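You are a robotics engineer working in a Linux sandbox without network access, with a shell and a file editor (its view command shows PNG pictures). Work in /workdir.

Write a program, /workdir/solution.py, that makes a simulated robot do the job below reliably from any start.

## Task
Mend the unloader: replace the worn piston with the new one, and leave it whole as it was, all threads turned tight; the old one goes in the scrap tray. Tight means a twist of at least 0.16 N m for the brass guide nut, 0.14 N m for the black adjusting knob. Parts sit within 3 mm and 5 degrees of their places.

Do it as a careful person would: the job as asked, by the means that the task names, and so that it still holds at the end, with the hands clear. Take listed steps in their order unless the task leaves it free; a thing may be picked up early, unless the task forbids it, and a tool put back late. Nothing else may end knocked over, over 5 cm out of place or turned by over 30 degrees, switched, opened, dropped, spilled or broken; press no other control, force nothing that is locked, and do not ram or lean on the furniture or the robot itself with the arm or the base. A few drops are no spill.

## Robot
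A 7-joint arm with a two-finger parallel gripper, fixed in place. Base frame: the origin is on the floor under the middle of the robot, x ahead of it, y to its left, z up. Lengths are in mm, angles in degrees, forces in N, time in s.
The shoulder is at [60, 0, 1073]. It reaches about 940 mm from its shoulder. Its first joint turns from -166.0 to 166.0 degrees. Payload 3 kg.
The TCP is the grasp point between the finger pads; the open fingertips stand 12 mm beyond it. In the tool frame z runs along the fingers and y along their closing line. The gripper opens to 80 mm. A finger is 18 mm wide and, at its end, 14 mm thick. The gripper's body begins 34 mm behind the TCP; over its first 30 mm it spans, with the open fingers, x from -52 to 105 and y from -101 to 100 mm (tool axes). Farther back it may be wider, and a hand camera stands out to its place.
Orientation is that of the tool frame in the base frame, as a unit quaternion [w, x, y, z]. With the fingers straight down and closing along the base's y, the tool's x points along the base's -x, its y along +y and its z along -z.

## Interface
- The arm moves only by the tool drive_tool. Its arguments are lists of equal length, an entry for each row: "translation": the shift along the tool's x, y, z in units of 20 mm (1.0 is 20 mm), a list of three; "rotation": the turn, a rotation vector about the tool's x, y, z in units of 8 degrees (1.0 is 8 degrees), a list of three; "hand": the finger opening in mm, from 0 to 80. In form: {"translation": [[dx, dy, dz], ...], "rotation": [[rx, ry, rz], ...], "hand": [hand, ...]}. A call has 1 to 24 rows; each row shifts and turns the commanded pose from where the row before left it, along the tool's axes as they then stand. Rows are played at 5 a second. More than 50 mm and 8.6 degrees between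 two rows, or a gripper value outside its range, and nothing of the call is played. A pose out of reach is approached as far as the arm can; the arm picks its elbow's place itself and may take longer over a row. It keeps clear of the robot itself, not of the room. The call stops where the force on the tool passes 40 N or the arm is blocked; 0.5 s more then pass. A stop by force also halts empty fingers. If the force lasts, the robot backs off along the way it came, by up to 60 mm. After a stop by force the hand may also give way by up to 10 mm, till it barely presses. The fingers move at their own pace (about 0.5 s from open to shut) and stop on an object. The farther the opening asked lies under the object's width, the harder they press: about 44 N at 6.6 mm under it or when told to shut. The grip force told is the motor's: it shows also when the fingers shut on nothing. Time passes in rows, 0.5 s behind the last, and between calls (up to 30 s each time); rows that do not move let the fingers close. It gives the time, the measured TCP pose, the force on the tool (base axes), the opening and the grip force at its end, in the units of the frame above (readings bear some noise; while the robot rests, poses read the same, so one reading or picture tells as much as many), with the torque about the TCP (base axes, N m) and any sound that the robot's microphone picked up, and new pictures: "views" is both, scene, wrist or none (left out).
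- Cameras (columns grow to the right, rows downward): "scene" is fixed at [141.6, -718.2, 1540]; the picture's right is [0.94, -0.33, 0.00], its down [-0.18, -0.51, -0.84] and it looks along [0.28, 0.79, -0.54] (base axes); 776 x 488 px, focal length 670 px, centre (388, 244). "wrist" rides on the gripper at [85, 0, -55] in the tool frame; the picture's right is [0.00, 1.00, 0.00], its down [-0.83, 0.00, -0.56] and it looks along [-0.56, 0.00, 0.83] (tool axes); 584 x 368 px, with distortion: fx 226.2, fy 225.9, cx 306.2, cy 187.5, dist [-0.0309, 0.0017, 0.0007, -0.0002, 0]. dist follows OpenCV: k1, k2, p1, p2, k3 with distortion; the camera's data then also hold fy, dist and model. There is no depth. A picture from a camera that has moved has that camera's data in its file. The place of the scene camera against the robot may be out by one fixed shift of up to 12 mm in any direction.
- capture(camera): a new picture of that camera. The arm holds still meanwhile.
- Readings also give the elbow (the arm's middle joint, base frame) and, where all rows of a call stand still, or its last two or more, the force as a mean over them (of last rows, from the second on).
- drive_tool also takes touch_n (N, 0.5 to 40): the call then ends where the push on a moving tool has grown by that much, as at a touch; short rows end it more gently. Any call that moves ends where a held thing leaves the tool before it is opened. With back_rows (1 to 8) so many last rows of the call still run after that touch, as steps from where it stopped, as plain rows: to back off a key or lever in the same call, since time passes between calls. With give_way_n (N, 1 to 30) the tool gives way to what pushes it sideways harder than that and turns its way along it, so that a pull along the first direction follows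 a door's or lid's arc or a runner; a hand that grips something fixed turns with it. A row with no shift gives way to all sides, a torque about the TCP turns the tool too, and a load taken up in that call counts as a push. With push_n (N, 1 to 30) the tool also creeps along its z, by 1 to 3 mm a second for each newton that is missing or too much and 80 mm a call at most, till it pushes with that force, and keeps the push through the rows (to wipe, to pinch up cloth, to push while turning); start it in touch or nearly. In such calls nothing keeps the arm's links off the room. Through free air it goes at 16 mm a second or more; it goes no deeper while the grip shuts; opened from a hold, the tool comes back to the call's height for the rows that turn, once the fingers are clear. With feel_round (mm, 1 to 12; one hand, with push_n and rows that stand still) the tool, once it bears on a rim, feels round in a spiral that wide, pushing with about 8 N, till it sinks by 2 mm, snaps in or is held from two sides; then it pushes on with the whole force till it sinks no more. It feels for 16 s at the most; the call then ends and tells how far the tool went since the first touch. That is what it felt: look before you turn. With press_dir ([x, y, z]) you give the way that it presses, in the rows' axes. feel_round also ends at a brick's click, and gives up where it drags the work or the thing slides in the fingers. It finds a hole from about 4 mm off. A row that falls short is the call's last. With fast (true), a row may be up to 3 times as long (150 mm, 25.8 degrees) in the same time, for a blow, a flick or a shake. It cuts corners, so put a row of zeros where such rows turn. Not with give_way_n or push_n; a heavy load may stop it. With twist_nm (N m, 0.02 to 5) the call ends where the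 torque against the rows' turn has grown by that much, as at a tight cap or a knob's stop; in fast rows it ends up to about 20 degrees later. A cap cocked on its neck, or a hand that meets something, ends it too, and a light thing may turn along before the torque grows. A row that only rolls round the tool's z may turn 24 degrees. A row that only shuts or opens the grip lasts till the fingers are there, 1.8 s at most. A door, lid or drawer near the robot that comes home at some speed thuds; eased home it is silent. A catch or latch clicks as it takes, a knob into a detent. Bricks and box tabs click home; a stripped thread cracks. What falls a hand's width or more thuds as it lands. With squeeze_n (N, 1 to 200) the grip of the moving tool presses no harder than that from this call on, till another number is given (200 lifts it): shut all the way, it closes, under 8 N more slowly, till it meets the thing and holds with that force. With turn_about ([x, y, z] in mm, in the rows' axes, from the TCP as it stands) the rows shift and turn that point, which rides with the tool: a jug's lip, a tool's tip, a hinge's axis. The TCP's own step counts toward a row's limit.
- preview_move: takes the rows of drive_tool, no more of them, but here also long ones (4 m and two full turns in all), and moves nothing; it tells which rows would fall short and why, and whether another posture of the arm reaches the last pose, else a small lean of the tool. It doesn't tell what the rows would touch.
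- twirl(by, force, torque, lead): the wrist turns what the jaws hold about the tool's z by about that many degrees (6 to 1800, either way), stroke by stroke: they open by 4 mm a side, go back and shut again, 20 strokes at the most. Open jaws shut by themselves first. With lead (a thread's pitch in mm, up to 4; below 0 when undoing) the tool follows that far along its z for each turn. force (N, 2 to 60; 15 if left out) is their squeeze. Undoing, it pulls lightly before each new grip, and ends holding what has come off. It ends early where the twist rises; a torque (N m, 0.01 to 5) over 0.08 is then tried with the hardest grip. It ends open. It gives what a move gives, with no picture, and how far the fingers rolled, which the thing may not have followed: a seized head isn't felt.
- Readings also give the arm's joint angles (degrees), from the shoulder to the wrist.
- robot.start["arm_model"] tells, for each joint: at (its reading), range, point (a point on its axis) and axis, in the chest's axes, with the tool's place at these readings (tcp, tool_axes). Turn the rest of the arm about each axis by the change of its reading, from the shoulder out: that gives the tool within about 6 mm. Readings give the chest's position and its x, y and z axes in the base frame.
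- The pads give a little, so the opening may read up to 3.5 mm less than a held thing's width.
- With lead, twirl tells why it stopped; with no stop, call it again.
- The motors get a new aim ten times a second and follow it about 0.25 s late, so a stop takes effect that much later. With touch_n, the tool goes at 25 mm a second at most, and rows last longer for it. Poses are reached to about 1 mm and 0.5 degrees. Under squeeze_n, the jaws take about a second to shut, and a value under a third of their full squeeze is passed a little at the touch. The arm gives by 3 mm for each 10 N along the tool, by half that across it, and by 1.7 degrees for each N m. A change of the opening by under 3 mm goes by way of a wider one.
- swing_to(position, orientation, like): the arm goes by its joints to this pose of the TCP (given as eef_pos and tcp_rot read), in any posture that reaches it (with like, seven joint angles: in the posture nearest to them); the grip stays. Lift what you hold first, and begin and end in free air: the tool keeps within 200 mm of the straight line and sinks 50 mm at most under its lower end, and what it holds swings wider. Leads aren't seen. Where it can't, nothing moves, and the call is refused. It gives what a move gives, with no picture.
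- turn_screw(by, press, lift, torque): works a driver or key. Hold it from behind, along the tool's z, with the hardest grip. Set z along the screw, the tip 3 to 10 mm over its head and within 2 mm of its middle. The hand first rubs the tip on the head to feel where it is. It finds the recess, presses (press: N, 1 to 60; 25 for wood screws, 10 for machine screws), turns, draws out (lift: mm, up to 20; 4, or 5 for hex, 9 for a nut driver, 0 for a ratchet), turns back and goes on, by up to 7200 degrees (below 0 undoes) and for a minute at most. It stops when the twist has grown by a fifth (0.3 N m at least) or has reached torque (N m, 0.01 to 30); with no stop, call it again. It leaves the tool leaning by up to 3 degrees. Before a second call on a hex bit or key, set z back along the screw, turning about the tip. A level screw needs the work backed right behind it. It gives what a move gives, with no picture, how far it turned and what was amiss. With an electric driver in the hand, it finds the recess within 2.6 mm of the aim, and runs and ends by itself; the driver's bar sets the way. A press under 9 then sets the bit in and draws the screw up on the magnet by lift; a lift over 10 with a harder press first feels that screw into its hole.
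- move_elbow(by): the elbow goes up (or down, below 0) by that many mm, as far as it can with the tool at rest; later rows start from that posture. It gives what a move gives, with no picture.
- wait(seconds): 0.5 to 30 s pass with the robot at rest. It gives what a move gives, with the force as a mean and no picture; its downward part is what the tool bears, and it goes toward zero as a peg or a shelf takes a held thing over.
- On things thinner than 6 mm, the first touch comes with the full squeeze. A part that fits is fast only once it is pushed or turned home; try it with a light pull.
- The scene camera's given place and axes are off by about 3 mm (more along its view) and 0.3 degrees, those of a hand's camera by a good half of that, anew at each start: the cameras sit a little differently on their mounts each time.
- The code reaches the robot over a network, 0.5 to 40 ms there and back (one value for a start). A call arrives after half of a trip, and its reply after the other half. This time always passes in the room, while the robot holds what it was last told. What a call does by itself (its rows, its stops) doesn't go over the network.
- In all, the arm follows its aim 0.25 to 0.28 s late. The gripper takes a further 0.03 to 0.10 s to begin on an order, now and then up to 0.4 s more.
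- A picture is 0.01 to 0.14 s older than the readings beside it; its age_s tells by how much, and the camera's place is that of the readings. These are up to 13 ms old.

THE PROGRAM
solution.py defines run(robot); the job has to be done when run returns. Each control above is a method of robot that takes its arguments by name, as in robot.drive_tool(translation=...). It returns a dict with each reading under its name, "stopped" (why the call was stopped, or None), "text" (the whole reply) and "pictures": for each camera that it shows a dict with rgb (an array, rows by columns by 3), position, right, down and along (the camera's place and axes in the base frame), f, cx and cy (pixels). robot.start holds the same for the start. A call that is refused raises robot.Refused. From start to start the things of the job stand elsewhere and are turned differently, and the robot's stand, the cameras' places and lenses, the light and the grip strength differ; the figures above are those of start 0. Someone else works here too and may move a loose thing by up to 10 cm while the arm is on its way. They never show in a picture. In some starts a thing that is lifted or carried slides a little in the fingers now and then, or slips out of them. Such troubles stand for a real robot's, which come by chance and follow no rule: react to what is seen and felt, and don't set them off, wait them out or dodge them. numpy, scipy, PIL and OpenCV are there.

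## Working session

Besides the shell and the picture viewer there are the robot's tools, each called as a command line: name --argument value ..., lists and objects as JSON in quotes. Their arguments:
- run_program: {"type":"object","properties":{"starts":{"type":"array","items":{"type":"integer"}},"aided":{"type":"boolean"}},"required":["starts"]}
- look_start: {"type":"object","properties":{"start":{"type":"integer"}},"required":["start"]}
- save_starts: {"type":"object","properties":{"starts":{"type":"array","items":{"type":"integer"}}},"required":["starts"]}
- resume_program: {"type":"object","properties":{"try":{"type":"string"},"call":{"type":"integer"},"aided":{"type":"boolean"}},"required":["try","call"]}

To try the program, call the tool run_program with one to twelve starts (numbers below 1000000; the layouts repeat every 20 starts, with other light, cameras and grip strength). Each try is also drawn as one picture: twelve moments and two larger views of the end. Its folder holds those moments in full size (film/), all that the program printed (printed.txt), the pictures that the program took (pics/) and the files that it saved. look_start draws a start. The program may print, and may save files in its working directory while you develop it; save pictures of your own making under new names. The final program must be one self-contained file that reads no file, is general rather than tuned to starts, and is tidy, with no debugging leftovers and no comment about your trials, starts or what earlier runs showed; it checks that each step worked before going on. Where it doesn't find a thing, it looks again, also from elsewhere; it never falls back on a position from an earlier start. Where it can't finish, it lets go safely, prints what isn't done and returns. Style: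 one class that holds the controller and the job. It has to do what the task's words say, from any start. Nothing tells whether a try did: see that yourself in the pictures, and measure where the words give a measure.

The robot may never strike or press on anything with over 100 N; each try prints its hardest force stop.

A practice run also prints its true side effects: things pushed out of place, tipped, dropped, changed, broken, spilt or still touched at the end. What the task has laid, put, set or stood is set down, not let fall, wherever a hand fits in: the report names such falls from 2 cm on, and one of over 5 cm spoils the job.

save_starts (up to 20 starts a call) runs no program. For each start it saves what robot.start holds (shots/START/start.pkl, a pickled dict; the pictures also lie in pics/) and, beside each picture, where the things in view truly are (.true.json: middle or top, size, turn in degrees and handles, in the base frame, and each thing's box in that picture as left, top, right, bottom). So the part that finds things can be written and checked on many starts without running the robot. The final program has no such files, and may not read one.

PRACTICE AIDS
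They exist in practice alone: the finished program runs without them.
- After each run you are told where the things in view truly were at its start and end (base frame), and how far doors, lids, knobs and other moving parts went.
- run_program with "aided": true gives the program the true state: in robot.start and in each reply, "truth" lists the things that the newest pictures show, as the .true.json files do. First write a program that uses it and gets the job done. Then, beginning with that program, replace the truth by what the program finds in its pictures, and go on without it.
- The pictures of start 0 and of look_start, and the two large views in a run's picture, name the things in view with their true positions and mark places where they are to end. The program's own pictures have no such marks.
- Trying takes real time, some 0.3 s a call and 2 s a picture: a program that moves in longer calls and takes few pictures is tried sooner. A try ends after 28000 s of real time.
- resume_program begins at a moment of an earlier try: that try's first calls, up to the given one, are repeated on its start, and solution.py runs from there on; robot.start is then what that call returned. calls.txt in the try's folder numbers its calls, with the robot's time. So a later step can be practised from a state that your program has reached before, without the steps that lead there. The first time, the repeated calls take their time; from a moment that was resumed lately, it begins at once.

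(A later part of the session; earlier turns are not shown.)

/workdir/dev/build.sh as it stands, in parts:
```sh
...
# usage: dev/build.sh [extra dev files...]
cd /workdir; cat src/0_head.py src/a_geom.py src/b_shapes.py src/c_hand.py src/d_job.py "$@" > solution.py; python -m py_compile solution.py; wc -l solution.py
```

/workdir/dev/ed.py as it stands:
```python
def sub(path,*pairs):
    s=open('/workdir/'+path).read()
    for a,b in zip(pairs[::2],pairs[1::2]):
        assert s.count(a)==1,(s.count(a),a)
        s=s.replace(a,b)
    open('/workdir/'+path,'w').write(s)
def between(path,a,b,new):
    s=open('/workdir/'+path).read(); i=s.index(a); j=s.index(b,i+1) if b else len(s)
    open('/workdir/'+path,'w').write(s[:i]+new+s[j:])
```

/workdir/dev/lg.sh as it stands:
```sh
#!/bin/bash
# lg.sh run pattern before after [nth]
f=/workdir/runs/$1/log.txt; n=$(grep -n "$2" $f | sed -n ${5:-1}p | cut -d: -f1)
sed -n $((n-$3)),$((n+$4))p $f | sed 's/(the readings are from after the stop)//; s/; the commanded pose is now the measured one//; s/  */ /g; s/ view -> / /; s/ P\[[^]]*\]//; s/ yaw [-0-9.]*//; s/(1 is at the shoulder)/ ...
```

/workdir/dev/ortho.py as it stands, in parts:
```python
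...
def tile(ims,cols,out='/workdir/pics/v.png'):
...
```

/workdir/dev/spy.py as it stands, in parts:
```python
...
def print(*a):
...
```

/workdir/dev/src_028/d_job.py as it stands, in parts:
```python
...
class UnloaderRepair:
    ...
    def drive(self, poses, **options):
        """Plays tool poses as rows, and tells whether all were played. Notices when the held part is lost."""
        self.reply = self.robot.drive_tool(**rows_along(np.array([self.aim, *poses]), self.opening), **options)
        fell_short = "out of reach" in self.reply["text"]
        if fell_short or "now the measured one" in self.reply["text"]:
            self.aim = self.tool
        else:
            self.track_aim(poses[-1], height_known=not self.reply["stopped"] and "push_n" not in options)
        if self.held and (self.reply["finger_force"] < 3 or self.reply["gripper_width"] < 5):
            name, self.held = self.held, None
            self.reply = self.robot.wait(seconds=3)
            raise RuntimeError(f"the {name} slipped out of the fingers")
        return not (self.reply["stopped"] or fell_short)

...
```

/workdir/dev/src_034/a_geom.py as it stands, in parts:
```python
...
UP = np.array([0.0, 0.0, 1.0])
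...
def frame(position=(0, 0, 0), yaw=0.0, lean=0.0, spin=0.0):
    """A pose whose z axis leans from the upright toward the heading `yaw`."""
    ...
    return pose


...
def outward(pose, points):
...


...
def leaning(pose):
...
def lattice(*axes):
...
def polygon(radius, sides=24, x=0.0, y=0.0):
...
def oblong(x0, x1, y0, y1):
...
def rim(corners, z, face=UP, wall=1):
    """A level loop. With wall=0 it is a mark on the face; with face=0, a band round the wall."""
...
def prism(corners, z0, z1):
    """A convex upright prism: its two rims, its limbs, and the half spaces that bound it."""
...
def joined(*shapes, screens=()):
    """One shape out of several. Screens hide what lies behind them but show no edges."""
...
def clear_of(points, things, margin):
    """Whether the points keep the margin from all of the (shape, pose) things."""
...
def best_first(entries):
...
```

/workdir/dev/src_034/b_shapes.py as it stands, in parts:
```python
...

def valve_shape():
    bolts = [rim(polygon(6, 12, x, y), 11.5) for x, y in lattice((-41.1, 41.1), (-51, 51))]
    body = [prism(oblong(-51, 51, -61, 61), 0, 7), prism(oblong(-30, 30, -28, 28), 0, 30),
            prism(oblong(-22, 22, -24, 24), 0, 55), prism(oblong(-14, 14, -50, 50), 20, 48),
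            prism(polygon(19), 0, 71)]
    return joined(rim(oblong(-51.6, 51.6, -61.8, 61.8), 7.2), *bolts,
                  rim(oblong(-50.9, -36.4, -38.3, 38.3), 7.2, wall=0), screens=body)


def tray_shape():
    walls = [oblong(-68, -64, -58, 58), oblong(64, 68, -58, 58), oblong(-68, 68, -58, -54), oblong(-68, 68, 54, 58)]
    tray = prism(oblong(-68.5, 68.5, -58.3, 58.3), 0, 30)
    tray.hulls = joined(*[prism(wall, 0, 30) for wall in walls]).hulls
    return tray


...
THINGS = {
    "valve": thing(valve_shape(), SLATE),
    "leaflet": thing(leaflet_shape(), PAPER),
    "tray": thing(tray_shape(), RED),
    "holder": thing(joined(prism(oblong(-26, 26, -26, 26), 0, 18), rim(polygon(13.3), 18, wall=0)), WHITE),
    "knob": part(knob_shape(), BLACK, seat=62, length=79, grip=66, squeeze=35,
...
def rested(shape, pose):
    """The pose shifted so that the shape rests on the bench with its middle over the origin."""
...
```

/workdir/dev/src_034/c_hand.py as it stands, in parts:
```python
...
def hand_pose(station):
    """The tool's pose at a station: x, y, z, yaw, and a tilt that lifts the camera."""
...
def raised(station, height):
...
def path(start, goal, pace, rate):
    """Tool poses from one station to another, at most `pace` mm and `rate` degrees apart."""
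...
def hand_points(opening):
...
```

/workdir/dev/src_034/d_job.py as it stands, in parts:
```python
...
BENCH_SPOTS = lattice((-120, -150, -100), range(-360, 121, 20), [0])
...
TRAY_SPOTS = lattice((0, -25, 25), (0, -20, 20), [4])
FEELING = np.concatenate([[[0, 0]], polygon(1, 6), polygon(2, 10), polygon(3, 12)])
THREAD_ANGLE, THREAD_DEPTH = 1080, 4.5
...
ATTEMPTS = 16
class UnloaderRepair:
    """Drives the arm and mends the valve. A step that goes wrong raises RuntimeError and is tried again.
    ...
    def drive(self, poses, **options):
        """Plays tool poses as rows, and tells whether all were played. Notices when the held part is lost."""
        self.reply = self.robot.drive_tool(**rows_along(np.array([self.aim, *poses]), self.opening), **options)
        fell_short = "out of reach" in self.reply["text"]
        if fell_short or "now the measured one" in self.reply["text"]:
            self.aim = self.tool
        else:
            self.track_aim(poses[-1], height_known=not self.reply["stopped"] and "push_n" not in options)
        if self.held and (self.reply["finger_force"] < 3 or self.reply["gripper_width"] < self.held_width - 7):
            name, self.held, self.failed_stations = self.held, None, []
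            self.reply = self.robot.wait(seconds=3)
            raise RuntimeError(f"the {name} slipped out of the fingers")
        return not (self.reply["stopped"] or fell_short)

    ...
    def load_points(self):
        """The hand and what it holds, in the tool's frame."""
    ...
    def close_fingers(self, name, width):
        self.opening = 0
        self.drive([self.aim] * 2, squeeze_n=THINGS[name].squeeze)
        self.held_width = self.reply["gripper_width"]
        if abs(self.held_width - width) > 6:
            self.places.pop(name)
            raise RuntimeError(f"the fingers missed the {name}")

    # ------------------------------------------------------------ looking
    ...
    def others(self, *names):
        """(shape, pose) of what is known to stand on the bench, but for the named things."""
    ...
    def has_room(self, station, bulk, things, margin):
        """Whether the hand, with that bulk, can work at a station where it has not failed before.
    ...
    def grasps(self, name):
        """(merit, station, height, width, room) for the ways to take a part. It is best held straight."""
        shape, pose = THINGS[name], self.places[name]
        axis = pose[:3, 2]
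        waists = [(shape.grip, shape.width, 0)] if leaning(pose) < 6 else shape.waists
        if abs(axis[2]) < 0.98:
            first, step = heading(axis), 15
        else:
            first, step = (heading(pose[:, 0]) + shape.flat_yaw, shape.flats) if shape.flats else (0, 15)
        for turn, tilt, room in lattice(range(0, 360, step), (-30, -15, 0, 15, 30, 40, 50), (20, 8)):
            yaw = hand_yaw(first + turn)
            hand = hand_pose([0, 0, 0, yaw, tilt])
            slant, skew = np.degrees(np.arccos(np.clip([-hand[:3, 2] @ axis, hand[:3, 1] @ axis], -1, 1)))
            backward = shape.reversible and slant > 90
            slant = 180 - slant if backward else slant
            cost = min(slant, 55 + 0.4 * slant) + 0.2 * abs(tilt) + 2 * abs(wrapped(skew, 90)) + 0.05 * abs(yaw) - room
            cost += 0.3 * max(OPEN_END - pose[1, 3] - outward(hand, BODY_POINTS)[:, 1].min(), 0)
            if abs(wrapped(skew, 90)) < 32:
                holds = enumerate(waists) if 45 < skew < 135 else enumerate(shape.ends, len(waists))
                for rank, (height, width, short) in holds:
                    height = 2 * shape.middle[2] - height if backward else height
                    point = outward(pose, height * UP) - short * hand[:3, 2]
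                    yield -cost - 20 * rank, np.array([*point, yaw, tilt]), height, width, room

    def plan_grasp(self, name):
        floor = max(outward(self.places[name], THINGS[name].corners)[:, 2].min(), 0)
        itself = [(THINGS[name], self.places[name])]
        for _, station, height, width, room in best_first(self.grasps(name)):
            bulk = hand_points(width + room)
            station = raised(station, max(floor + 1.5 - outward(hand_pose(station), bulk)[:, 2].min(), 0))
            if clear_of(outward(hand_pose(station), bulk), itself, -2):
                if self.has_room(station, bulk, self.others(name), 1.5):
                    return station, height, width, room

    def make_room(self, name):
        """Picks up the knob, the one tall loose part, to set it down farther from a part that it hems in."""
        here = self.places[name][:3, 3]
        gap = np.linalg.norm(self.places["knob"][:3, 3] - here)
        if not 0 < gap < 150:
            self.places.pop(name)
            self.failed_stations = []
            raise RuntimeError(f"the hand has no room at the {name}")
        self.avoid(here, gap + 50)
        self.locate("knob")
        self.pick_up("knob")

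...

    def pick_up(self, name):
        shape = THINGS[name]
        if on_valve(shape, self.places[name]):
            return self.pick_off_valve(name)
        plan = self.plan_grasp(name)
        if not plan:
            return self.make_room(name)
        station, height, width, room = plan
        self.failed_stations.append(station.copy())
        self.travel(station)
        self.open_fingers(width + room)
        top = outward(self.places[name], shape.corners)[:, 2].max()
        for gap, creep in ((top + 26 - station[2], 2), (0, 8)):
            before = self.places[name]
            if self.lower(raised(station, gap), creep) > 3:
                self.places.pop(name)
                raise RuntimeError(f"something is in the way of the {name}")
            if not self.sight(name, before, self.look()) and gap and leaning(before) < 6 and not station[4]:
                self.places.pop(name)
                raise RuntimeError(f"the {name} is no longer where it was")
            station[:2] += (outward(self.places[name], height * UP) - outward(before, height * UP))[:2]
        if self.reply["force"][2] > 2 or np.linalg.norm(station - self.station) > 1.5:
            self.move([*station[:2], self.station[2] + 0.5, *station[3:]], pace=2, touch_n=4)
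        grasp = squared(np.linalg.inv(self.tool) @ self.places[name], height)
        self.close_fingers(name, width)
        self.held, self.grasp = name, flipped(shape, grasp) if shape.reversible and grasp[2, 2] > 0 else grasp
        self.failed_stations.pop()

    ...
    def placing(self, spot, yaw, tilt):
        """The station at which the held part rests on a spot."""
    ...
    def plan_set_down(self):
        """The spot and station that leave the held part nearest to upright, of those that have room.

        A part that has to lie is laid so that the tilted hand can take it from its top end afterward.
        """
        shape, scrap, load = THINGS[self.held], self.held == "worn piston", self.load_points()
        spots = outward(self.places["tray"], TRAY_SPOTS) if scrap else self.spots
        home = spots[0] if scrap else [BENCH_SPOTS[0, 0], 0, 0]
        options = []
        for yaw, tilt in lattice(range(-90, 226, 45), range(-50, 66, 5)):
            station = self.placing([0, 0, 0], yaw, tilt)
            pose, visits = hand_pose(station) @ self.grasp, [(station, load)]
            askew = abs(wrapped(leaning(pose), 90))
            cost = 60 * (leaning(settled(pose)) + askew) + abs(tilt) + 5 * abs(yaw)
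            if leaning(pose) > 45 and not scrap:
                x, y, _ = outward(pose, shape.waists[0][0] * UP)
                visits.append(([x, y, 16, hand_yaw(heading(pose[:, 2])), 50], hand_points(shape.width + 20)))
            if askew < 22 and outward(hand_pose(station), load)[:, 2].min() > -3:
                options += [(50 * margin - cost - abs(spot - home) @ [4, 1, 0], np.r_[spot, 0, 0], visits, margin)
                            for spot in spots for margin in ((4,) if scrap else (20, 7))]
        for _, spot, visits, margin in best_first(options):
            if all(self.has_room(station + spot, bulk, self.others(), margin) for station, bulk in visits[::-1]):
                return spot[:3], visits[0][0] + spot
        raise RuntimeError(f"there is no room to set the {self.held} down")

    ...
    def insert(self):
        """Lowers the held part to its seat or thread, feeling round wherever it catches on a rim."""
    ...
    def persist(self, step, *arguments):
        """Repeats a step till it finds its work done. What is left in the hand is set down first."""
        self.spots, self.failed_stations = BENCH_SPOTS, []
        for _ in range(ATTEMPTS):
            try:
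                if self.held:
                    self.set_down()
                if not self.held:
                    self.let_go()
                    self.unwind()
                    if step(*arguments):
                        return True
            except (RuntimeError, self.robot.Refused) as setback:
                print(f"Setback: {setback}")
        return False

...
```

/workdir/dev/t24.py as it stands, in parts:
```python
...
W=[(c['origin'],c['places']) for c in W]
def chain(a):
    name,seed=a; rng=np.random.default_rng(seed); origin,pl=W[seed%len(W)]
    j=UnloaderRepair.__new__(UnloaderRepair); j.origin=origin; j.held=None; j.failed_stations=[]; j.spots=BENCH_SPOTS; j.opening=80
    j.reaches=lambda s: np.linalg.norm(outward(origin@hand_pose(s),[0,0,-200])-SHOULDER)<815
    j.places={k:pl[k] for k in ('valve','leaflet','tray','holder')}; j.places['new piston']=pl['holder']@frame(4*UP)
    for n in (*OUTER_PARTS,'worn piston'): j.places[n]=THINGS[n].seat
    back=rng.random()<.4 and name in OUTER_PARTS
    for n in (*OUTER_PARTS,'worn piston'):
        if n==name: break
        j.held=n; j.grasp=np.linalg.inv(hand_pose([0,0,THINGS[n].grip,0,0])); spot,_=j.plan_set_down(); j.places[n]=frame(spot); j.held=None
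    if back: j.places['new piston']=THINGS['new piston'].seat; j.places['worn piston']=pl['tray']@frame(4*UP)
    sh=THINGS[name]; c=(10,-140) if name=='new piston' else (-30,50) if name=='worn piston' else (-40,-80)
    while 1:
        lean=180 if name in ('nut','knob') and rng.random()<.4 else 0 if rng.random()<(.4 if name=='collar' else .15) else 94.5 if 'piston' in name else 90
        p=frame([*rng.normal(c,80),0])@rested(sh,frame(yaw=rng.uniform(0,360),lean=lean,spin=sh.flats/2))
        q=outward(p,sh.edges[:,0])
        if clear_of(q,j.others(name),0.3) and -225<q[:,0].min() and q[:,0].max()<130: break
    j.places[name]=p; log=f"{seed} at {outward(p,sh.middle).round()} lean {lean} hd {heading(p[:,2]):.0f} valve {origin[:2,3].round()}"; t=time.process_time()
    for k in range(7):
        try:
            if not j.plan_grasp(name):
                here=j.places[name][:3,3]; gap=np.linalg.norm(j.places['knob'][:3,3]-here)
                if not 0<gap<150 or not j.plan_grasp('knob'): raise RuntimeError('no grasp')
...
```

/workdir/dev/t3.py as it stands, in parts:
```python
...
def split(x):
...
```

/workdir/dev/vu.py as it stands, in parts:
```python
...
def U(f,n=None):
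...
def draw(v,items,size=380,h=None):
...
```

```bash
cd /workdir && W=170 dev/lg.sh 035_start332 "DROP nut" 22 300 | grep -v "look\|search\|turn \|sight.*False\|plan_\|spot_is\|close_f" | head -75
```

```text
 721 > insert call 363
 732 has_slid False m=0.65 [ 1.4 -0.4 171.1] lean 0 hd -87 fit [ 1.7 -0.4 171.5] lean 0 hd -87 TRUE [ 1. -0.7 171.3] tilt 0 
 747 lower [ -0.1 0. 109.8 0. -0.1] 120 -> 3.9 [ -0.1 -0.5 113.7 0.3 -0.1] F[0.2, 0.8, 0.1] Tz0.0 w11.4 g35.3 
 748 > put_on new piston call 372
 752 sight new piston True s=0.37 [ 0. -0. 85.9] lean 0 hd -1 TRUE [ 0. -0.7 86.3] tilt 0 
 752 > put_on nut call 376
 756 sight nut True s=0.52 [-120.4 -319.4 11.5] lean 0 hd 61 TRUE [-119.8 -319.7 11.3] tilt 0 
 756 > pick_up nut call 378
 766 lower [-120.4 -319.4 49. 0.6 0. ] 2 -> 0.2 [-120.3 -319.5 49.2 0.7 -0.1] F[-0.3, -0.2, -0.2] Tz0.01 w50.0 g0.1 
 766 sight nut True s=0.52 [-120.1 -319.4 11.5] lean 0 hd 60 TRUE [-119.8 -319.7 11.3] tilt 0 
 770 lower [-120.1 -319.4 29. 0.6 0. ] 8 -> 0.7 [-119.3 -318.1 29.7 0.7 -0.1] F[-0.1, -0.3, -0.7] Tz0.03 w50.0 g0.2 
 770 sight nut True s=0.50 [-120.2 -319.5 11.5] lean 0 hd 60 TRUE [-119.8 -319.7 11.3] tilt 0 
 772 > insert call 389
 779 * drive_tool heard: thud [0.0, 0.2, -0.6] [-0.01, 0.01, -0.02] call 392 {} [-65.8 76.6 0.1] [ -0. 0. -45.4]
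 779 DROP nut [ -82.8 -222.1 191.6] call 393
 786 PRINT Setback: the nut slipped out of the fingers
 787 > put_on nut call 395
 847 study nut [ -66.7 -192. ] -> () s=0.31 [ -66.4 -191.3 13.7] lean 90 hd -151 TRUE [ -66.9 -191.7 15.3] tilt 90
 847 > pick_up nut call 420
 864 lower [ -71.2 -194. 55.5 29.1 -15. ] 2 -> 1.0 [ -70.5 -195.7 56.4 29.2 -15.3] F[-0.3, -0.4, -0.8] Tz-0.01 w50.2 g0.2 
 865 sight nut True s=0.36 [ -64.9 -191. 13.7] lean 90 hd -151 TRUE [ -66.9 -191.7 15.3] tilt 90 
 869 lower [ -69.7 -193.6 15.4 29.1 -15. ] 8 -> -0.8 [ -70.1 -193.1 14.6 29.2 -15.2] F[0.6, 0.5, -1.0] Tz-0.02 w49.8 g0.0 
 870 sight nut True s=0.35 [ -64. -190.1 13.7] lean 90 hd -150 TRUE [ -66.9 -191.7 15.3] tilt 90 
 871 > set_down call 431
 884 has_slid False m=0.58 [-119.3 -319. 173.9] lean 19 hd -180 fit [-118.7 -318.9 174.5] lean 21 hd -180 TRUE [-118.8 -318.7 177.3] tilt 20 
 895 lower [-121.6 -320. 11.5 0. 55. ] 25 -> 7.5 [-120.7 -319.9 18.9 -0.2 54.9] F[1.2, -0.2, 0.6] Tz0.0 w33.7 g35.0 
 897 > put_on nut call 442
 904 sight nut True s=0.49 [-112.7 -319.5 11.5] lean 0 hd -152 TRUE [-111.8 -319.7 11.3] tilt 0 
 904 > pick_up nut call 447
 914 lower [-112.7 -319.5 49. 28. 0. ] 2 -> -0.2 [-112.2 -318.7 48.8 28.3 -0.1] F[-0.8, -0.6, 0.3] Tz0.03 w49.9 g0.1 
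 914 sight nut True s=0.49 [-111.9 -319.5 11.5] lean 0 hd -151 TRUE [-111.8 -319.7 11.3] tilt 0 
 918 lower [-111.9 -319.5 29. 28. 0. ] 8 -> -0.6 [-111.3 -319.5 28.4 28.3 0.1] F[-0.1, 0.9, 0.3] Tz0.01 w49.9 g0.0 
 918 sight nut True s=0.48 [-112.2 -319.2 11.5] lean 0 hd -152 TRUE [-111.8 -319.7 11.3] tilt 0 
 920 > insert call 458
 933 has_slid False m=0.69 [ 1.8 1. 172.5] lean 0 hd -31 fit [ 1.9 0.9 172.9] lean 0 hd -31 TRUE [ 2. 1.3 172.3] tilt 0 
 949 lower [ -0.4 0.3 94.9 149.7 0.1] 120 -> 4.2 [ -0.8 0.5 99.1 149.9 -0.1] F[-0.8, -0.3, -0.1] Tz-0.04 w29.6 g34.7 
 949 > screw_on nut call 466
 956 comes_free nut -> False [ 0.8 -0.2 98.4 -30.6 -0.1] F[-1.8, -0.6, 0.9] Tz0.0 w29.6 g35.6 
1012 > put_on nut call 505
1016 sight nut True s=0.40 [-0. -0. 77.4] lean 0 hd 30 TRUE [ 0. 0.3 78.3] tilt 0 
1016 > put_on spring call 509
1019 sight spring True s=0.35 [-138.7 -226.1 11. ] lean 90 hd 0 TRUE [-136.9 -225.7 11.3] tilt 90 
1019 > pick_up spring call 511
1031 lower [-134.7 -226.1 48. 0.1 50. ] 2 -> -0.6 [-134.8 -227.2 47.4 0.1 50.2] F[1.0, -0.2, -0.2] Tz-0.02 w41.7 g0.0 
1032 sight spring True s=0.30 [-136.8 -226. 11. ] lean 90 hd -2 TRUE [-136.9 -225.7 11.3] tilt 90 
1036 lower [-132.8 -226.1 16.5 0.1 50. ] 8 -> -1.1 [-133.5 -225.4 15.4 0.1 50.1] F[0.4, 0.0, -0.2] Tz0.01 w41.7 g0.1 
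1036 sight spring True s=0.30 [-136.6 -225.9 11. ] lean 90 hd -1 TRUE [-136.9 -225.7 11.3] tilt 90 
1039 > set_down call 524
1054 has_slid False m=0.67 [-119.3 -220.4 175.3] lean 10 hd 90 fit [-119.3 -219.5 172.1] lean 13 hd 90 TRUE [-118.9 -220.7 174.3] tilt 170 
1064 lower [-120. -223.8 7.7 90. -30. ] 25 -> 12.8 [-119.3 -223.8 20.5 89.9 -30. ] F[0.0, -0.3, -0.1] Tz0.02 w21.8 g21.3 
1066 > put_on spring call 536
1075 sight spring True s=0.49 [-119.6 -221.5 14. ] lean 0 hd 89 TRUE [-119.9 -221.7 14.3] tilt 180 
1075 > pick_up spring call 541
1084 lower [-119.6 -221.5 54. 0. 0. ] 2 -> -1.6 [-119.8 -220.2 52.4 -0.3 0.2] F[-0.1, 0.1, -0.2] Tz-0.03 w41.8 g0.1 
1084 sight spring True s=0.51 [-119.2 -221.4 14. ] lean 0 hd 89 TRUE [-119.9 -221.7 14.3] tilt 180 
1088 lower [-119.2 -221.4 17. 0. 0. ] 8 -> 0.7 [-119.8 -220.5 17.7 -0.3 0.1] F[0.3, 0.5, 0.8] Tz-0.03 w41.8 g0.2 
1089 sight spring True s=0.43 [-118.3 -221.4 14. ] lean 0 hd 90 TRUE [-119.9 -221.7 14.3] tilt 180 
1091 > insert call 551
1103 has_slid False m=0.51 [ 2.9 1. 175.7] lean 0 hd 91 fit [ 0.5 1. 177.5] lean 3 hd 91 TRUE [ 1. 1.3 176.3] tilt 180 
1116 lower [ -1.5 -0. 102.7 0. 0.2] 120 -> 3.5 [ -0.5 0. 106.2 0.1 0.1] F[0.0, -0.4, 0.4] Tz-0.02 w21.2 g23.9 
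1118 > put_on spring call 560
1121 sight spring True s=0.47 [ 0. -0. 102.5] lean 0 hd -0 TRUE [ -1. 0.3 103.3] tilt 180 
1121 > put_on collar call 564
1124 sight collar True s=0.53 [-119.3 -161.8 5.5] lean 0 hd -0 TRUE [-118.9 -161.7 5.3] tilt 0 
1124 > pick_up collar call 566
1134 lower [-119.3 -161.8 37. 0. 0. ] 2 -> -1.0 [-120.3 -162.4 36. 0.1 0.1] F[-0.1, 0.5, -0.2] Tz-0.02 w45.1 g0.0 
1135 sight collar True s=0.57 [-119.2 -161.8 5.5] lean 0 hd -0 TRUE [-118.9 -161.7 5.3] tilt 0 
1138 lower [-119.2 -161.8 15. 0. 0. ] 8 -> -0.2 [-119.2 -161.3 14.8 0.1 0.1] F[0.7, -0.2, 0.1] Tz0.0 w45.1 g0.1 
1139 sight collar True s=0.53 [-118.8 -161.7 5.5] lean 0 hd -1 TRUE [-118.9 -161.7 5.3] tilt 0 
1141 > insert call 577
1152 has_slid False m=0.69 [ -0.4 0.7 164.3] lean 0 hd -1 fit [ 0.7 0.7 163.8] lean 2 hd -1 TRUE [ -1. 0.3 164.3] tilt 0 
1161 lower [ -0.5 0. 127.8 0. 0.1] 120 -> 4.0 [ -0.4 -1.7 131.8 0.1 0.1] F[-0.5, -0.3, 1.1] Tz0.06 w24.2 g22.7 
1162 > put_on collar call 585
1166 sight collar True s=0.48 [ -0. 0. 123.] lean 0 hd -1 TRUE [ 0. 0.3 123.3] tilt 0 
1166 > put_on knob call 589
```

```bash
cd /workdir && grep -h -B7 "something is in the way" runs/035_start33[46]/log.txt | grep "plan_grasp\|lower" | sed 's/  */ /g' | cut -c1-170; grep -n "look" runs/035_start334/log.txt | sed -n 58,66p; grep -n -B4 "study spring" runs/035_start333/log.txt | head -5
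```

```text
 843 plan_grasp collar -> ([-15.6 -59.7 23.4 60. -15. ],15,25,20.0) 
 854 lower [-15.6 -59.7 45. 60. -15. ] 2 -> 1.7 [-16.9 -59.1 46.7 60.5 -15.3] F[0.1, -0.5, 0.3] Tz0.01 w44.7 g0.1 
 859 lower [-15. -59.2 23.4 60. -15. ] 8 -> 3.7 [-15. -58.1 27.1 60.5 -15.2] F[-0.1, 0.1, 0.1] Tz-0.03 w44.7 g0.1 
 910 plan_grasp collar -> ([-15.4 -59.9 23.4 225. 15. ],15,25,20.0) 
 929 lower [-15.4 -59.9 45. 225. 15. ] 2 -> 1.4 [-13.2 -59.2 46.4 225. 15.1] F[0.9, -0.2, -0.1] Tz0.02 w44.6 g0.0 
 933 lower [-15.4 -59.9 23.4 225. 15. ] 8 -> 16.8 [-15.3 -59.1 40.2 225. 15.1] F[0.3, -1.1, 1.2] Tz-0.01 w44.4 g0.1 
1039 plan_grasp collar -> ([-15.4 -59.8 23.4 60. -15. ],15,25,20.0) 
1053 lower [-15.4 -59.8 44.9 60. -15. ] 2 -> 1.2 [-14.9 -60. 46.1 60. -14.8] F[-0.7, -0.3, -1.1] Tz0.01 w44.5 g0.1 
1057 lower [-14.9 -59.5 23.4 60. -15. ] 8 -> 3.7 [-13.9 -58.8 27.1 60. -14.9] F[-0.2, 0.2, 1.7] Tz-0.02 w44.5 g0.1 
1107 plan_grasp collar -> ([-15.4 -59.9 23.1 225. 15. ],15,25,20.0) 
1126 lower [-15.4 -59.9 44.7 225. 15. ] 2 -> 0.1 [-15. -57.9 44.8 224.9 15. ] F[0.0, 0.4, 0.2] Tz-0.01 w44.7 g0.1 
1130 lower [-15.4 -59.9 23.1 225. 15. ] 8 -> 17.1 [-15.4 -58.2 40.2 224.9 14.9] F[0.3, -1.3, 0.5] Tz0.0 w44.5 g0.1 
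1232 plan_grasp collar -> ([-15.3 -59.9 23.3 60. -15. ],15,25,20.0) 
1248 lower [-15.3 -59.9 44.9 60. -15. ] 2 -> 1.1 [-14.9 -59.4 46. 60.1 -15. ] F[0.1, -0.2, -0.3] Tz0.0 w44.5 g0.0 
1252 lower [-15. -59.3 23.3 60. -15. ] 8 -> 3.7 [-15. -59.5 27. 60.1 -15. ] F[-0.2, 0.6, 0.2] Tz-0.02 w44.6 g0.2 
1336 plan_grasp collar -> ([-15.5 -60. 23.2 225. 15. ],15,25,20.0) 
1356 lower [-15.5 -60. 44.8 225. 15. ] 2 -> 0.6 [-15.8 -60.2 45.4 225.2 14.9] F[0.1, -0.8, -0.7] Tz-0.02 w44.7 g0.0 
1360 lower [-15.5 -60. 23.2 225. 15. ] 8 -> 3.9 [-16.1 -62. 27.1 225.2 14.9] F[-0.3, 0.0, 0.8] Tz-0.02 w44.7 g0.3 
 682 plan_grasp new piston -> ([ 12.3 -78.2 21.2 -42.4 0. ],11,24,20.0) 
 697 lower [ 12.3 -78.2 50.7 -42.4 0. ] 2 -> -0.1 [ 12.3 -78.5 50.6 -42.5 -0.1] F[-0.1, 0.0, -0.7] Tz0.03 w44.1 g0.1 
 702 lower [ 11. -77.8 21.2 -42.4 0. ] 8 -> 4.2 [ 11.3 -77.8 25.4 -42.5 -0.1] F[-1.0, -0.6, -0.1] Tz0.02 w44.1 g0.1 
 764 plan_grasp new piston -> ([ 12.3 -78.3 21.4 137.8 0. ],11,24,20.0) 
 782 lower [ 12.3 -78.3 50.9 137.8 0. ] 2 -> -0.8 [ 12.2 -78.2 50.1 137.7 -0.1] F[1.0, 0.6, -1.0] Tz0.01 w43.8 g0.1 
 786 lower [ 11.5 -77.7 21.4 137.8 0. ] 8 -> 3.8 [ 11.7 -77.7 25.3 137.7 0. ] F[0.0, 0.3, 0.5] Tz-0.02 w43.8 g0.1 
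1276 plan_grasp spring -> ([-82.5 35.8 16.5 105.4 40. ],10.0,22,8.0) 
1292 lower [-82.5 35.8 48.3 105.4 40. ] 2 -> -0.1 [-82.6 36.8 48.3 105.2 40.1] F[0.3, -0.3, -0.4] Tz-0.03 w29.8 g0.0 
1296 lower [-80.5 44.4 16.5 105.4 40. ] 8 -> 6.1 [-81. 45.8 22.6 105.1 39.9] F[0.4, -0.2, 1.3] Tz0.03 w29.8 g0.2 
242: 694  look 58 [  1.   -0.8 171.5  -0.1  -0.1] J 56 23 -21 117 12 42 28
245: 697  look 59 [-117.3 -157.1  169.1   -0.1   -0.1] J 54 -4 -27 154 -4 29 31
250: 708   look 60 [-119.2 -158.6   36.3   -0.3   -0.1] J 44 22 -10 150 28 8 7
253: 713   look 61 [-120.6 -158.7   14.4   -0.3   -0.1] J 41 27 -6 149 30 5 5
260: 736  look 62 [-121.3 -160.5  169.6    0.2   -0.1] J 56 -5 -29 155 -5 29 31
262: 740  look 63 [  1.6  -1.2 169.2   0.2  -0.1] J 58 24 -23 117 14 41 26
264: 743  look 64 [-119.2 -157.1  169.1   60.    -0.3] J 50 -4 -22 155 -3 29 -30
266: 746  look 65 [ -0.7  -1.1 169.8  60.   -0.3] J 54 23 -18 118 11 41 -31
268: 749  look 66 [-127.7  -38.6  250.4    0.1   -0.2] J 64 -6 -22 141 -3 44 44
330-1089  search [(0.17, [-24.0, -47.0, 14.0], 0), (0.17, [-25.0, -47.0, 14.0], 0), (0.17, [-25.0, -47.0, 14.0], 0), (0.16, [-24.0, -47.0, 14.0], 0)] 3s
331-1098   look 98 [-24.3 -46.3 171.  130.1  -0.1] J 22 31 1 102 -1 47 -107
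332-1102   look 99 [-23.7 -46.6 170.3  45.1   0.3] J 35 32 -14 102 10 47 -28
333-1105   look 100 [-24.3 -45.7 169.7 -39.6  -0. ] J 48 35 -28 102 21 49 50
334:1105  study spring [-24.5 -46.9] -> () s=0.37 [-24.  -46.5  22.3] lean 2 hd -0 TRUE [-24.2 -46.6  22.4] tilt 0 yaw -89.0
```

```bash
cd /workdir/dev && cat > t25.py <<'EOF'
from vu import *
body=joined(prism(oblong(-51, 51, -61, 61), 0, 7), prism(oblong(-30, 30, -28, 28), 0, 30),
            prism(oblong(-22, 22, -24, 24), 0, 55), prism(oblong(-14, 14, -50, 50), 20, 48),prism(polygon(19), 0, 71))
tile([draw(U(a.split(':')[0],int(a.split(':')[1])),[(body,np.eye(4))],520) for a in sys.argv[1:]],3)
EOF
grep -n "look" ../runs/035_start334/log.txt | sed -n 73,76p; grep -A3 "lower.* 45\. .*225" ../runs/035_start334/log.txt | grep look | head -1; python t25.py 035_start333:98 035_start333:99 035_start333:100 035_start334:74 035_start334:63 035_start334:65
```

```text
276: 784   look 73 [-17.5 -57.5 170.3 -39.9   0.2] J 89 28 -58 126 36 44 48
281: 789    look 74 [-121.3    1.3  170.4    0.2    0.1] J 101 17 -56 136 24 37 28
286: 796     look 75 [-121.9    0.4  104.1    0.7    0.1] J 91 26 -43 135 36 31 18
289: 801     look 76 [-119.8   -0.3   66.1    0.7    0.1] J 86 32 -37 133 43 28 13
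 930   look 92 [-13.2 -59.3  46.3 225.   15.1] J 14 33 11 132 -33 1 -169
```

View /workdir/pics/v.png

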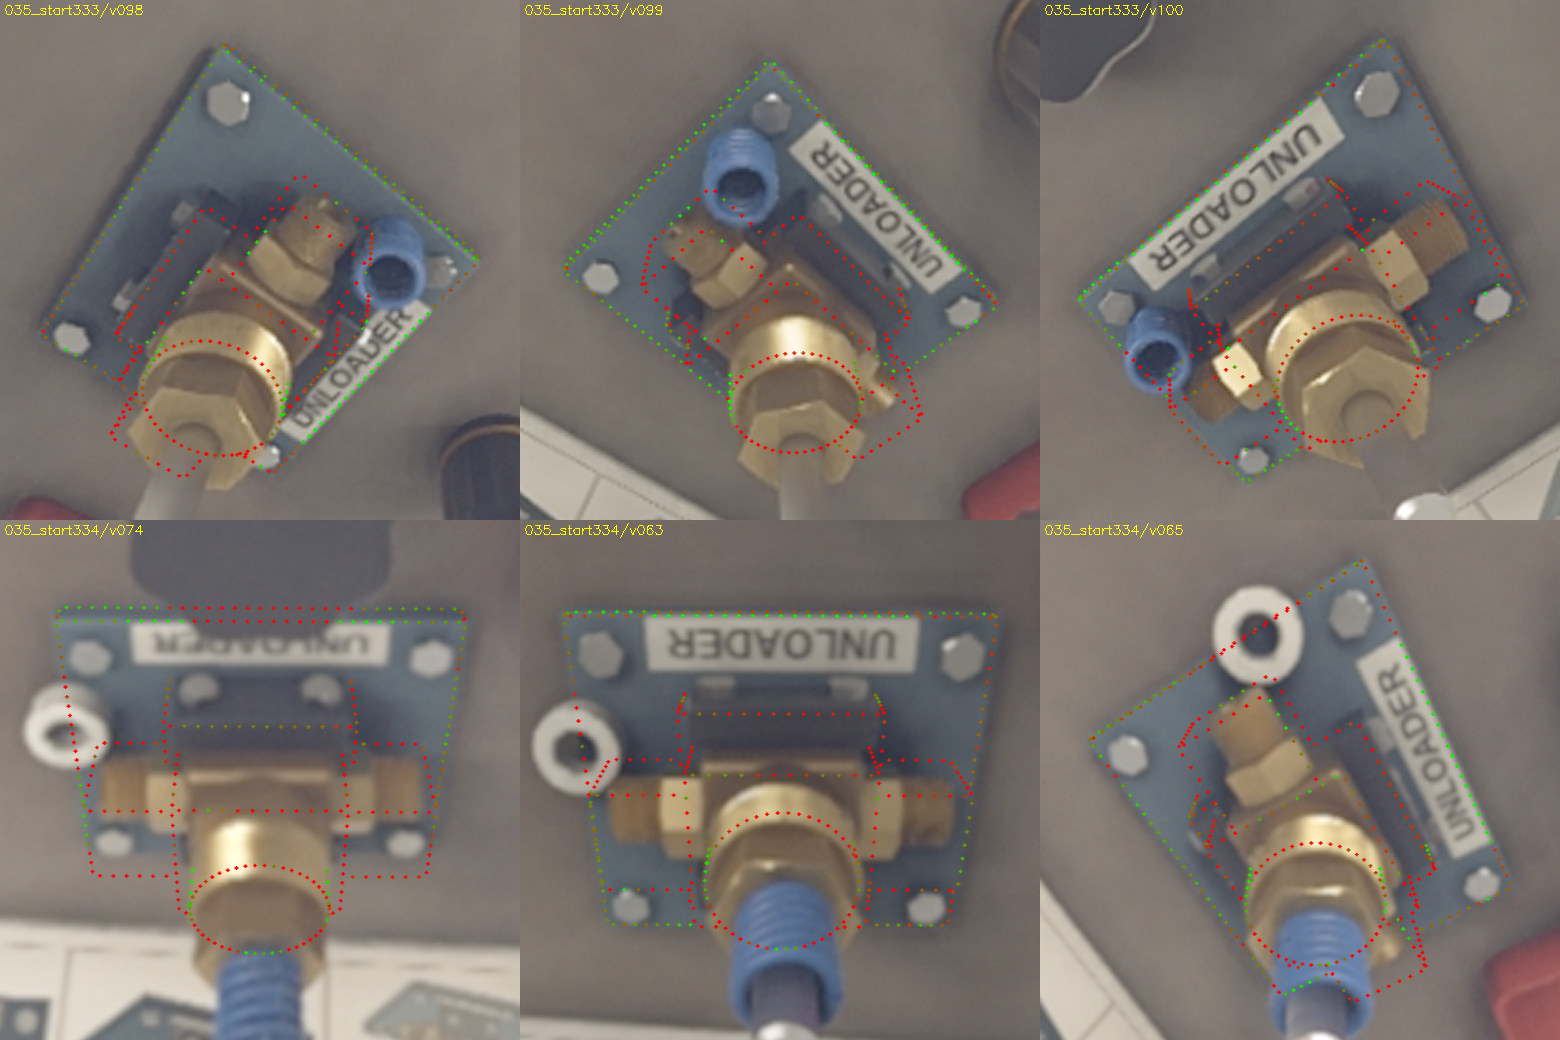

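```bash
cd /workdir/dev && cat > /tmp/e.py <<'EOF'
import sys; sys.path.insert(0,'/workdir/dev')
from ed import *
sub('dev/t24.py',"        q=outward(p,sh.edges[:,0])\n        if clear_of(q,j.others(name),0.3)","""        if os.environ.get('NEAR'):
            p=frame([*rng.normal((-10,-15),45),0])@rested(sh,p); m=outward(p,sh.middle)
            if abs(m[0])<51 and abs(m[1])<61: p=frame(8.4*UP)@p
        q=outward(p,sh.edges[:,0])
        if clear_of(q,[(REAL,np.eye(4))]+j.others(name,'valve'),0.3)""",
"def chain(a):","""REAL=joined(prism(oblong(-51, 51, -61, 61), 0, 7), prism(oblong(-29, 29, -27, 27), 0, 29),prism(oblong(-21, 21, -23, 23), 0, 55), prism(oblong(-11, 11, -33, 33), 24, 48),prism(oblong(-8, 8, -46, 46), 28, 45),prism(polygon(19), 0, 71),*[prism(polygon(6,6,x,y),0,12) for x,y in lattice((-41,41),(-51,51))])
def chain(a):""")
EOF
python /tmp/e.py; time NEAR=1 python t24.py 60 8 collar spring nut
```

```text
collar {'no grasp1': 10, 'no grasp0': 7, 'ok0': 6, 'ok1': 5, 'ok2': 15, 'ok3': 12, 'ok4': 2, 'no grasp2': 3} cpu max 3 mean 1
   no grasp1 0 at [ 6. 44. 14.] lean 0 hd 0 valve [590. 200.]
   knob to [-120. -100.    0.]
   no grasp1 1 at [-23. -50.  21.] lean 90 hd 48 valve [540. 200.]
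   knob to [-120.   80.    0.]
   no grasp0 2 at [ 41. -30.  14.] lean 0 hd 0 valve [590. 250.]
   no grasp0 4 at [ 40. -30.  21.] lean 90 hd -11 valve [690. 350.]
   no grasp0 6 at [51. 14. 14.] lean 0 hd 0 valve [490. 250.]
   no grasp0 14 at [ 46. -14.  14.] lean 0 hd 0 valve [590. 250.]
   no grasp0 15 at [84. 18.  5.] lean 0 hd 0 valve [590. 350.]
   no grasp1 17 at [ -9. -51.  14.] lean 0 hd 0 valve [540. 250.]
   knob to [-120.  100.    0.]
spring {'ok1': 11, 'ok2': 26, 'no grasp1': 3, 'ok3': 6, 'ok0': 4, 'no grasp0': 6, 'ok4': 1, 'no grasp2': 3} cpu max 4 mean 1
   no grasp1 4 at [-15.  52.  19.] lean 90 hd -120 valve [690. 350.]
   knob to [-120.  -80.    0.]
   no grasp0 14 at [ 46. -14.  19.] lean 90 hd -129 valve [590. 250.]
   no grasp0 15 at [84. 18. 11.] lean 90 hd -79 valve [590. 350.]
   no grasp1 20 at [-8. 81. 14.] lean 0 hd 0 valve [490. 250.]
   knob to [-120.  -80.    0.]
   no grasp0 26 at [22. 46. 19.] lean 90 hd -178 valve [590. 200.]
   no grasp0 41 at [43. 25. 19.] lean 90 hd -96 valve [590. 350.]
   no grasp0 48 at [ 98. -34.  11.] lean 90 hd 90 valve [640. 250.]
   no grasp2 50 at [-47.  -1.  22.] lean 0 hd 0 valve [640. 200.]
   knob to [-150.  -80.    0.]
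   knob to [-120. -220.    0.]
nut {'ok2': 25, 'there is no room to set 2': 2, 'ok3': 10, 'no grasp0': 7, 'ok0': 6, 'ok4': 2, 'ok5': 1, 'ok1': 4, 'there is no room to set 1': 1, 'no grasp2': 2} cpu max 5 mean 2
   there is no room to set 2 2 at [-74.  -8.  12.] lean 180 hd -107 valve [590. 250.]
   knob to [-120. -100.    0.]
   knob to [-120. -300.    0.]
   no grasp0 6 at [51. 14. 20.] lean 180 hd -117 valve [490. 250.]
   no grasp0 14 at [ 46. -14.  20.] lean 180 hd -129 valve [590. 250.]
   no grasp0 15 at [72. -1. 15.] lean 90 hd 152 valve [590. 350.]
   no grasp0 23 at [ 96. -29.  11.] lean 180 hd -135 valve [590. 300.]
   there is no room to set 1 26 at [-50. -29.  20.] lean 180 hd -75 valve [590. 200.]
   knob to [-120. -300.    0.]
   grasp [-50. -29.  24.  15. -15.] 17 30 20.0
   no grasp0 32 at [66.  6. 15.] lean 90 hd -10 valve [490. 250.]
   there is no room to set 2 46 at [-74. -16.  12.] lean 180 hd -24 valve [490. 250.]
   knob to [-120.   80.    0.]
   knob to [-120. -300.    0.]
real	1m58.387s
user	3m51.258s
sys	0m0.293s
```

```bash
cd /workdir/dev && cat > /tmp/e.py <<'EOF'
import sys; sys.path.insert(0,'/workdir/dev')
from ed import *
between('src/b_shapes.py','def valve_shape','def tray_shape','''def valve_shape():
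    bolts = [polygon(6, 12, x, y) for x, y in lattice((-41.1, 41.1), (-51, 51))]
    body = [prism(oblong(-51, 51, -61, 61), 0, 7), prism(oblong(-30, 30, -28, 28), 0, 30),
            prism(oblong(-22, 22, -24, 24), 0, 55), prism(oblong(-12, 12, -34, 34), 23, 49),
            prism(oblong(-8, 8, -47, 47), 27, 45), prism(polygon(19), 0, 71)]
    label = rim(oblong(-50.9, -36.4, -38.3, 38.3), 7.2, wall=0)
    return joined(rim(oblong(-51.6, 51.6, -61.8, 61.8), 7.2), label, *[rim(bolt, 11.5) for bolt in bolts],
                  screens=body + [prism(bolt[::2], 0, 11.4) for bolt in bolts])


''')
between('src/d_job.py','    def plan_grasp','    def make_room','''    def plan_grasp(self, name):
        """The best grasp that has room; if need be, one that is shallower or off the middle of the pads."""
        floor = max(outward(self.places[name], THINGS[name].corners)[:, 2].min(), 0)
        itself, grasps = [(THINGS[name], self.places[name])], best_first(self.grasps(name))
        for offset, (_, station, height, width, room) in itertools.product(GRASP_OFFSETS, grasps):
            bulk, station = hand_points(width + room), np.r_[outward(hand_pose(station), offset), station[3:]]
            station = raised(station, max(floor + 1.5 - outward(hand_pose(station), bulk)[:, 2].min(), 0))
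            if clear_of(outward(hand_pose(station), bulk), itself, -2):
                if self.has_room(station, bulk, self.others(name), 1.5):
                    return station, height, width, room

''')
sub('src/d_job.py','FEELING =','GRASP_OFFSETS = ((0, 0, 0), (0, 0, -4), (6, 0, -3), (-6, 0, -3))\nFEELING =',
'''            self.places.pop(name)
            self.failed_stations = []
''','''            self.places.pop(name)
            self.forget_failures()
''',
'''            name, self.held, self.failed_stations = self.held, None, []
''','''            name, self.held = self.held, None
            self.forget_failures()
''',
'''        self.spots, self.failed_stations = BENCH_SPOTS, []
        for _ in range(ATTEMPTS)''','''        self.forget_failures()
        for _ in range(ATTEMPTS)''',
'''    def pick_up(self, name):''','''    def forget_failures(self):
        self.spots, self.failed_stations = BENCH_SPOTS, []

    def pick_up(self, name):''',
'''        raise RuntimeError(f"there is no room to set''','''        self.forget_failures()
        raise RuntimeError(f"there is no room to set''',
'creep) > 3:','creep) > 6:')
EOF
python /tmp/e.py; time NEAR=1 python t24.py 60 12 collar spring | grep -v "knob to"
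```

```text
collar {'ok1': 9, 'ok2': 20, 'ok0': 11, 'no grasp0': 3, 'ok3': 12, 'ok4': 1, 'no grasp2': 3, 'no grasp1': 1} cpu max 3 mean 1
   no grasp0 6 at [51. 14. 14.] lean 0 hd 0 valve [490. 250.]
   no grasp0 14 at [ 46. -14.  14.] lean 0 hd 0 valve [590. 250.]
   no grasp2 34 at [-42.   1.  14.] lean 0 hd 0 valve [540. 350.]
   no grasp1 43 at [-15. -40.  14.] lean 0 hd 0 valve [540. 250.]
   no grasp0 47 at [ 50. -11.  14.] lean 0 hd 0 valve [640. 250.]
   no grasp2 50 at [-47.  -1.  14.] lean 0 hd 0 valve [640. 200.]
   no grasp2 57 at [-47.   8.  21.] lean 90 hd 68 valve [690. 250.]
spring {'ok1': 11, 'ok2': 33, 'ok3': 6, 'ok0': 7, 'no grasp2': 3} cpu max 3 mean 1
   no grasp2 50 at [-47.  -1.  22.] lean 0 hd 0 valve [640. 200.]
   no grasp2 57 at [-47.   8.  19.] lean 90 hd 68 valve [690. 250.]
   no grasp2 59 at [-46.  -5.  19.] lean 90 hd -85 valve [640. 250.]
real	1m30.102s
user	2m51.421s
sys	0m0.262s
```

```bash
cd /workdir/dev && cat > /tmp/e.py <<'EOF'
import sys; sys.path.insert(0,'/workdir/dev')
from ed import *
sub('src/d_job.py','(-30, -15, 0, 15, 30, 40, 50)','range(-30, 51, 10)')
EOF
python /tmp/e.py; time NEAR=1 python t24.py 60 12 collar spring nut | grep -v "knob to"
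```

```text
collar {'ok1': 15, 'ok0': 10, 'ok2': 19, 'ok3': 11, 'no grasp0': 2, 'no grasp2': 2, 'no grasp1': 1} cpu max 4 mean 1
   no grasp0 14 at [ 46. -14.  14.] lean 0 hd 0 valve [590. 250.]
   no grasp2 34 at [-42.   1.  14.] lean 0 hd 0 valve [540. 350.]
   no grasp1 43 at [-15. -40.  14.] lean 0 hd 0 valve [540. 250.]
   no grasp0 47 at [ 50. -11.  14.] lean 0 hd 0 valve [640. 250.]
   no grasp2 50 at [-47.  -1.  14.] lean 0 hd 0 valve [640. 200.]
spring {'ok2': 35, 'ok1': 10, 'ok3': 7, 'ok0': 7, 'no grasp2': 1} cpu max 4 mean 1
   no grasp2 50 at [-47.  -1.  22.] lean 0 hd 0 valve [640. 200.]
nut {'ok2': 25, 'there is no room to set 2': 2, 'ok3': 16, 'ok0': 6, 'no grasp0': 2, 'ok5': 1, 'ok1': 4, 'there is no room to set 1': 1, 'no grasp2': 1, 'ok4': 2} cpu max 7 mean 2
   there is no room to set 2 2 at [-74.  -8.  12.] lean 180 hd -107 valve [590. 250.]
   no grasp0 14 at [ 46. -14.  20.] lean 180 hd -129 valve [590. 250.]
   there is no room to set 1 26 at [-50. -29.  20.] lean 180 hd -75 valve [590. 200.]
   grasp [-56. -31.  24.  15. -20.] 17 30 20.0
   there is no room to set 2 46 at [-74. -16.  12.] lean 180 hd -24 valve [490. 250.]
   no grasp0 48 at [ 47. -10.  20.] lean 180 hd 21 valve [640. 250.]
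   no grasp2 55 at [-68.  36.  12.] lean 180 hd -177 valve [540. 250.]
real	2m59.565s
user	5m51.385s
sys	0m0.223s
```

```bash
cd /workdir/dev && time python t24.py 50 4 'new piston' 'worn piston' knob| grep -v "knob to"; NEAR=1 python t24.py 40 5 'new piston' 'worn piston' knob| grep -v "knob to"
```

```text
new piston {'ok2': 18, 'ok1': 26, 'ok0': 6} cpu max 10 mean 1
worn piston {'ok': 37, 'ok0': 13} cpu max 1 mean 0
knob {'ok2': 24, 'ok0': 8, 'ok1': 17, 'ok3': 1} cpu max 2 mean 0
new piston {'ok1': 9, 'ok2': 18, 'there is no room to set 0': 4, 'ok0': 9} cpu max 13 mean 3
   there is no room to set 0 2 at [ 41. -30.  18.] lean 94.5 hd -144 valve [590. 250.]
   grasp [ 68. -10.  30.  36. -10.] 11 24 20.0
   there is no room to set 0 14 at [ 46. -14.  18.] lean 94.5 hd -129 valve [590. 250.]
   grasp [ 67.  12.  30.  51. -10.] 11 24 20.0
   there is no room to set 0 26 at [22. 46. 18.] lean 94.5 hd -178 valve [590. 200.]
   grasp [ 55.  48.  30.   2. -10.] 11 24 20.0
   there is no room to set 0 39 at [ 22. -43.  18.] lean 94.5 hd -157 valve [540. 200.]
   grasp [ 56. -28.  30.  23.  10.] 11 24 8.0
worn piston {'ok': 31, 'ok0': 9} cpu max 1 mean 0
knob {'ok2': 22, 'no grasp0': 4, 'ok3': 4, 'ok1': 8, 'ok0': 2} cpu max 4 mean 1
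   no grasp0 1 at [82. 14. 25.] lean 90 hd -80 valve [540. 200.]
   no grasp0 2 at [ 83. -17.  25.] lean 90 hd 104 valve [590. 250.]
   no grasp0 25 at [76. 32. 25.] lean 90 hd -83 valve [690. 300.]
   no grasp0 32 at [ 78. -12.  25.] lean 90 hd 98 valve [490. 250.]
real	1m26.395s
user	2m50.465s
sys	0m0.134s
```

```bash
cd /workdir/dev && cat > /tmp/d.py <<'EOF'
import os,sys; os.environ['NEAR']='1'; sys.path.insert(0,'/workdir/dev')
from t24 import *
o=UnloaderRepair.plan_set_down
def p(self):
    if self.held=='new piston':
        print(self.grasp)
        for tilt in range(-50,66,10):
            st=self.placing([0,0,0],0,tilt); print(tilt,st,round(leaning(hand_pose(st)@self.grasp)),outward(hand_pose(st),self.load_points())[:,2].min())
    return o(self)
UnloaderRepair.plan_set_down=p
print(chain(('new piston',2)))
EOF
python /tmp/d.py
```

```text
[[  0.1   -0.     1.   -10.95]
 [  0.    -1.    -0.     0.  ]
 [  1.     0.    -0.1   10.05]
 [  0.     0.     0.     1.  ]]
-50 [ 18.07   0.    65.79   0.   -50.  ] 135 -1.4210854715202004e-14
-40 [ 23.06   0.    56.87   0.   -40.  ] 125 0.0
-30 [ 27.35   0.    46.22   0.   -30.  ] 114 0.0
-20 [ 30.81   0.    34.17   0.   -20.  ] 105 0.0
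-10 [ 33.33   0.    21.69   0.   -10.  ] 94 0.0
0 [34.84  0.   22.04  0.    0.  ] 85 0.0
10 [35.29  0.   23.3   0.   10.  ] 74 -3.552713678800501e-15
20 [34.67  0.   23.86  0.   20.  ] 64 0.0
30 [32.99  0.   23.68  0.   30.  ] 54 0.0
40 [30.32  0.   22.79  0.   40.  ] 44 -3.552713678800501e-15
50 [26.72  0.   21.21  0.   50.  ] 34 0.0
60 [22.31  0.   18.98  0.   60.  ] 24 -7.283986351103117
('there is no room to set 0', '2 at [ 41. -30.  18.] lean 94.5 hd -144 valve [590. 250.]\n   grasp [ 68. -10.  30.  36. -10.] 11 24 20.0', 6.20014814)
```

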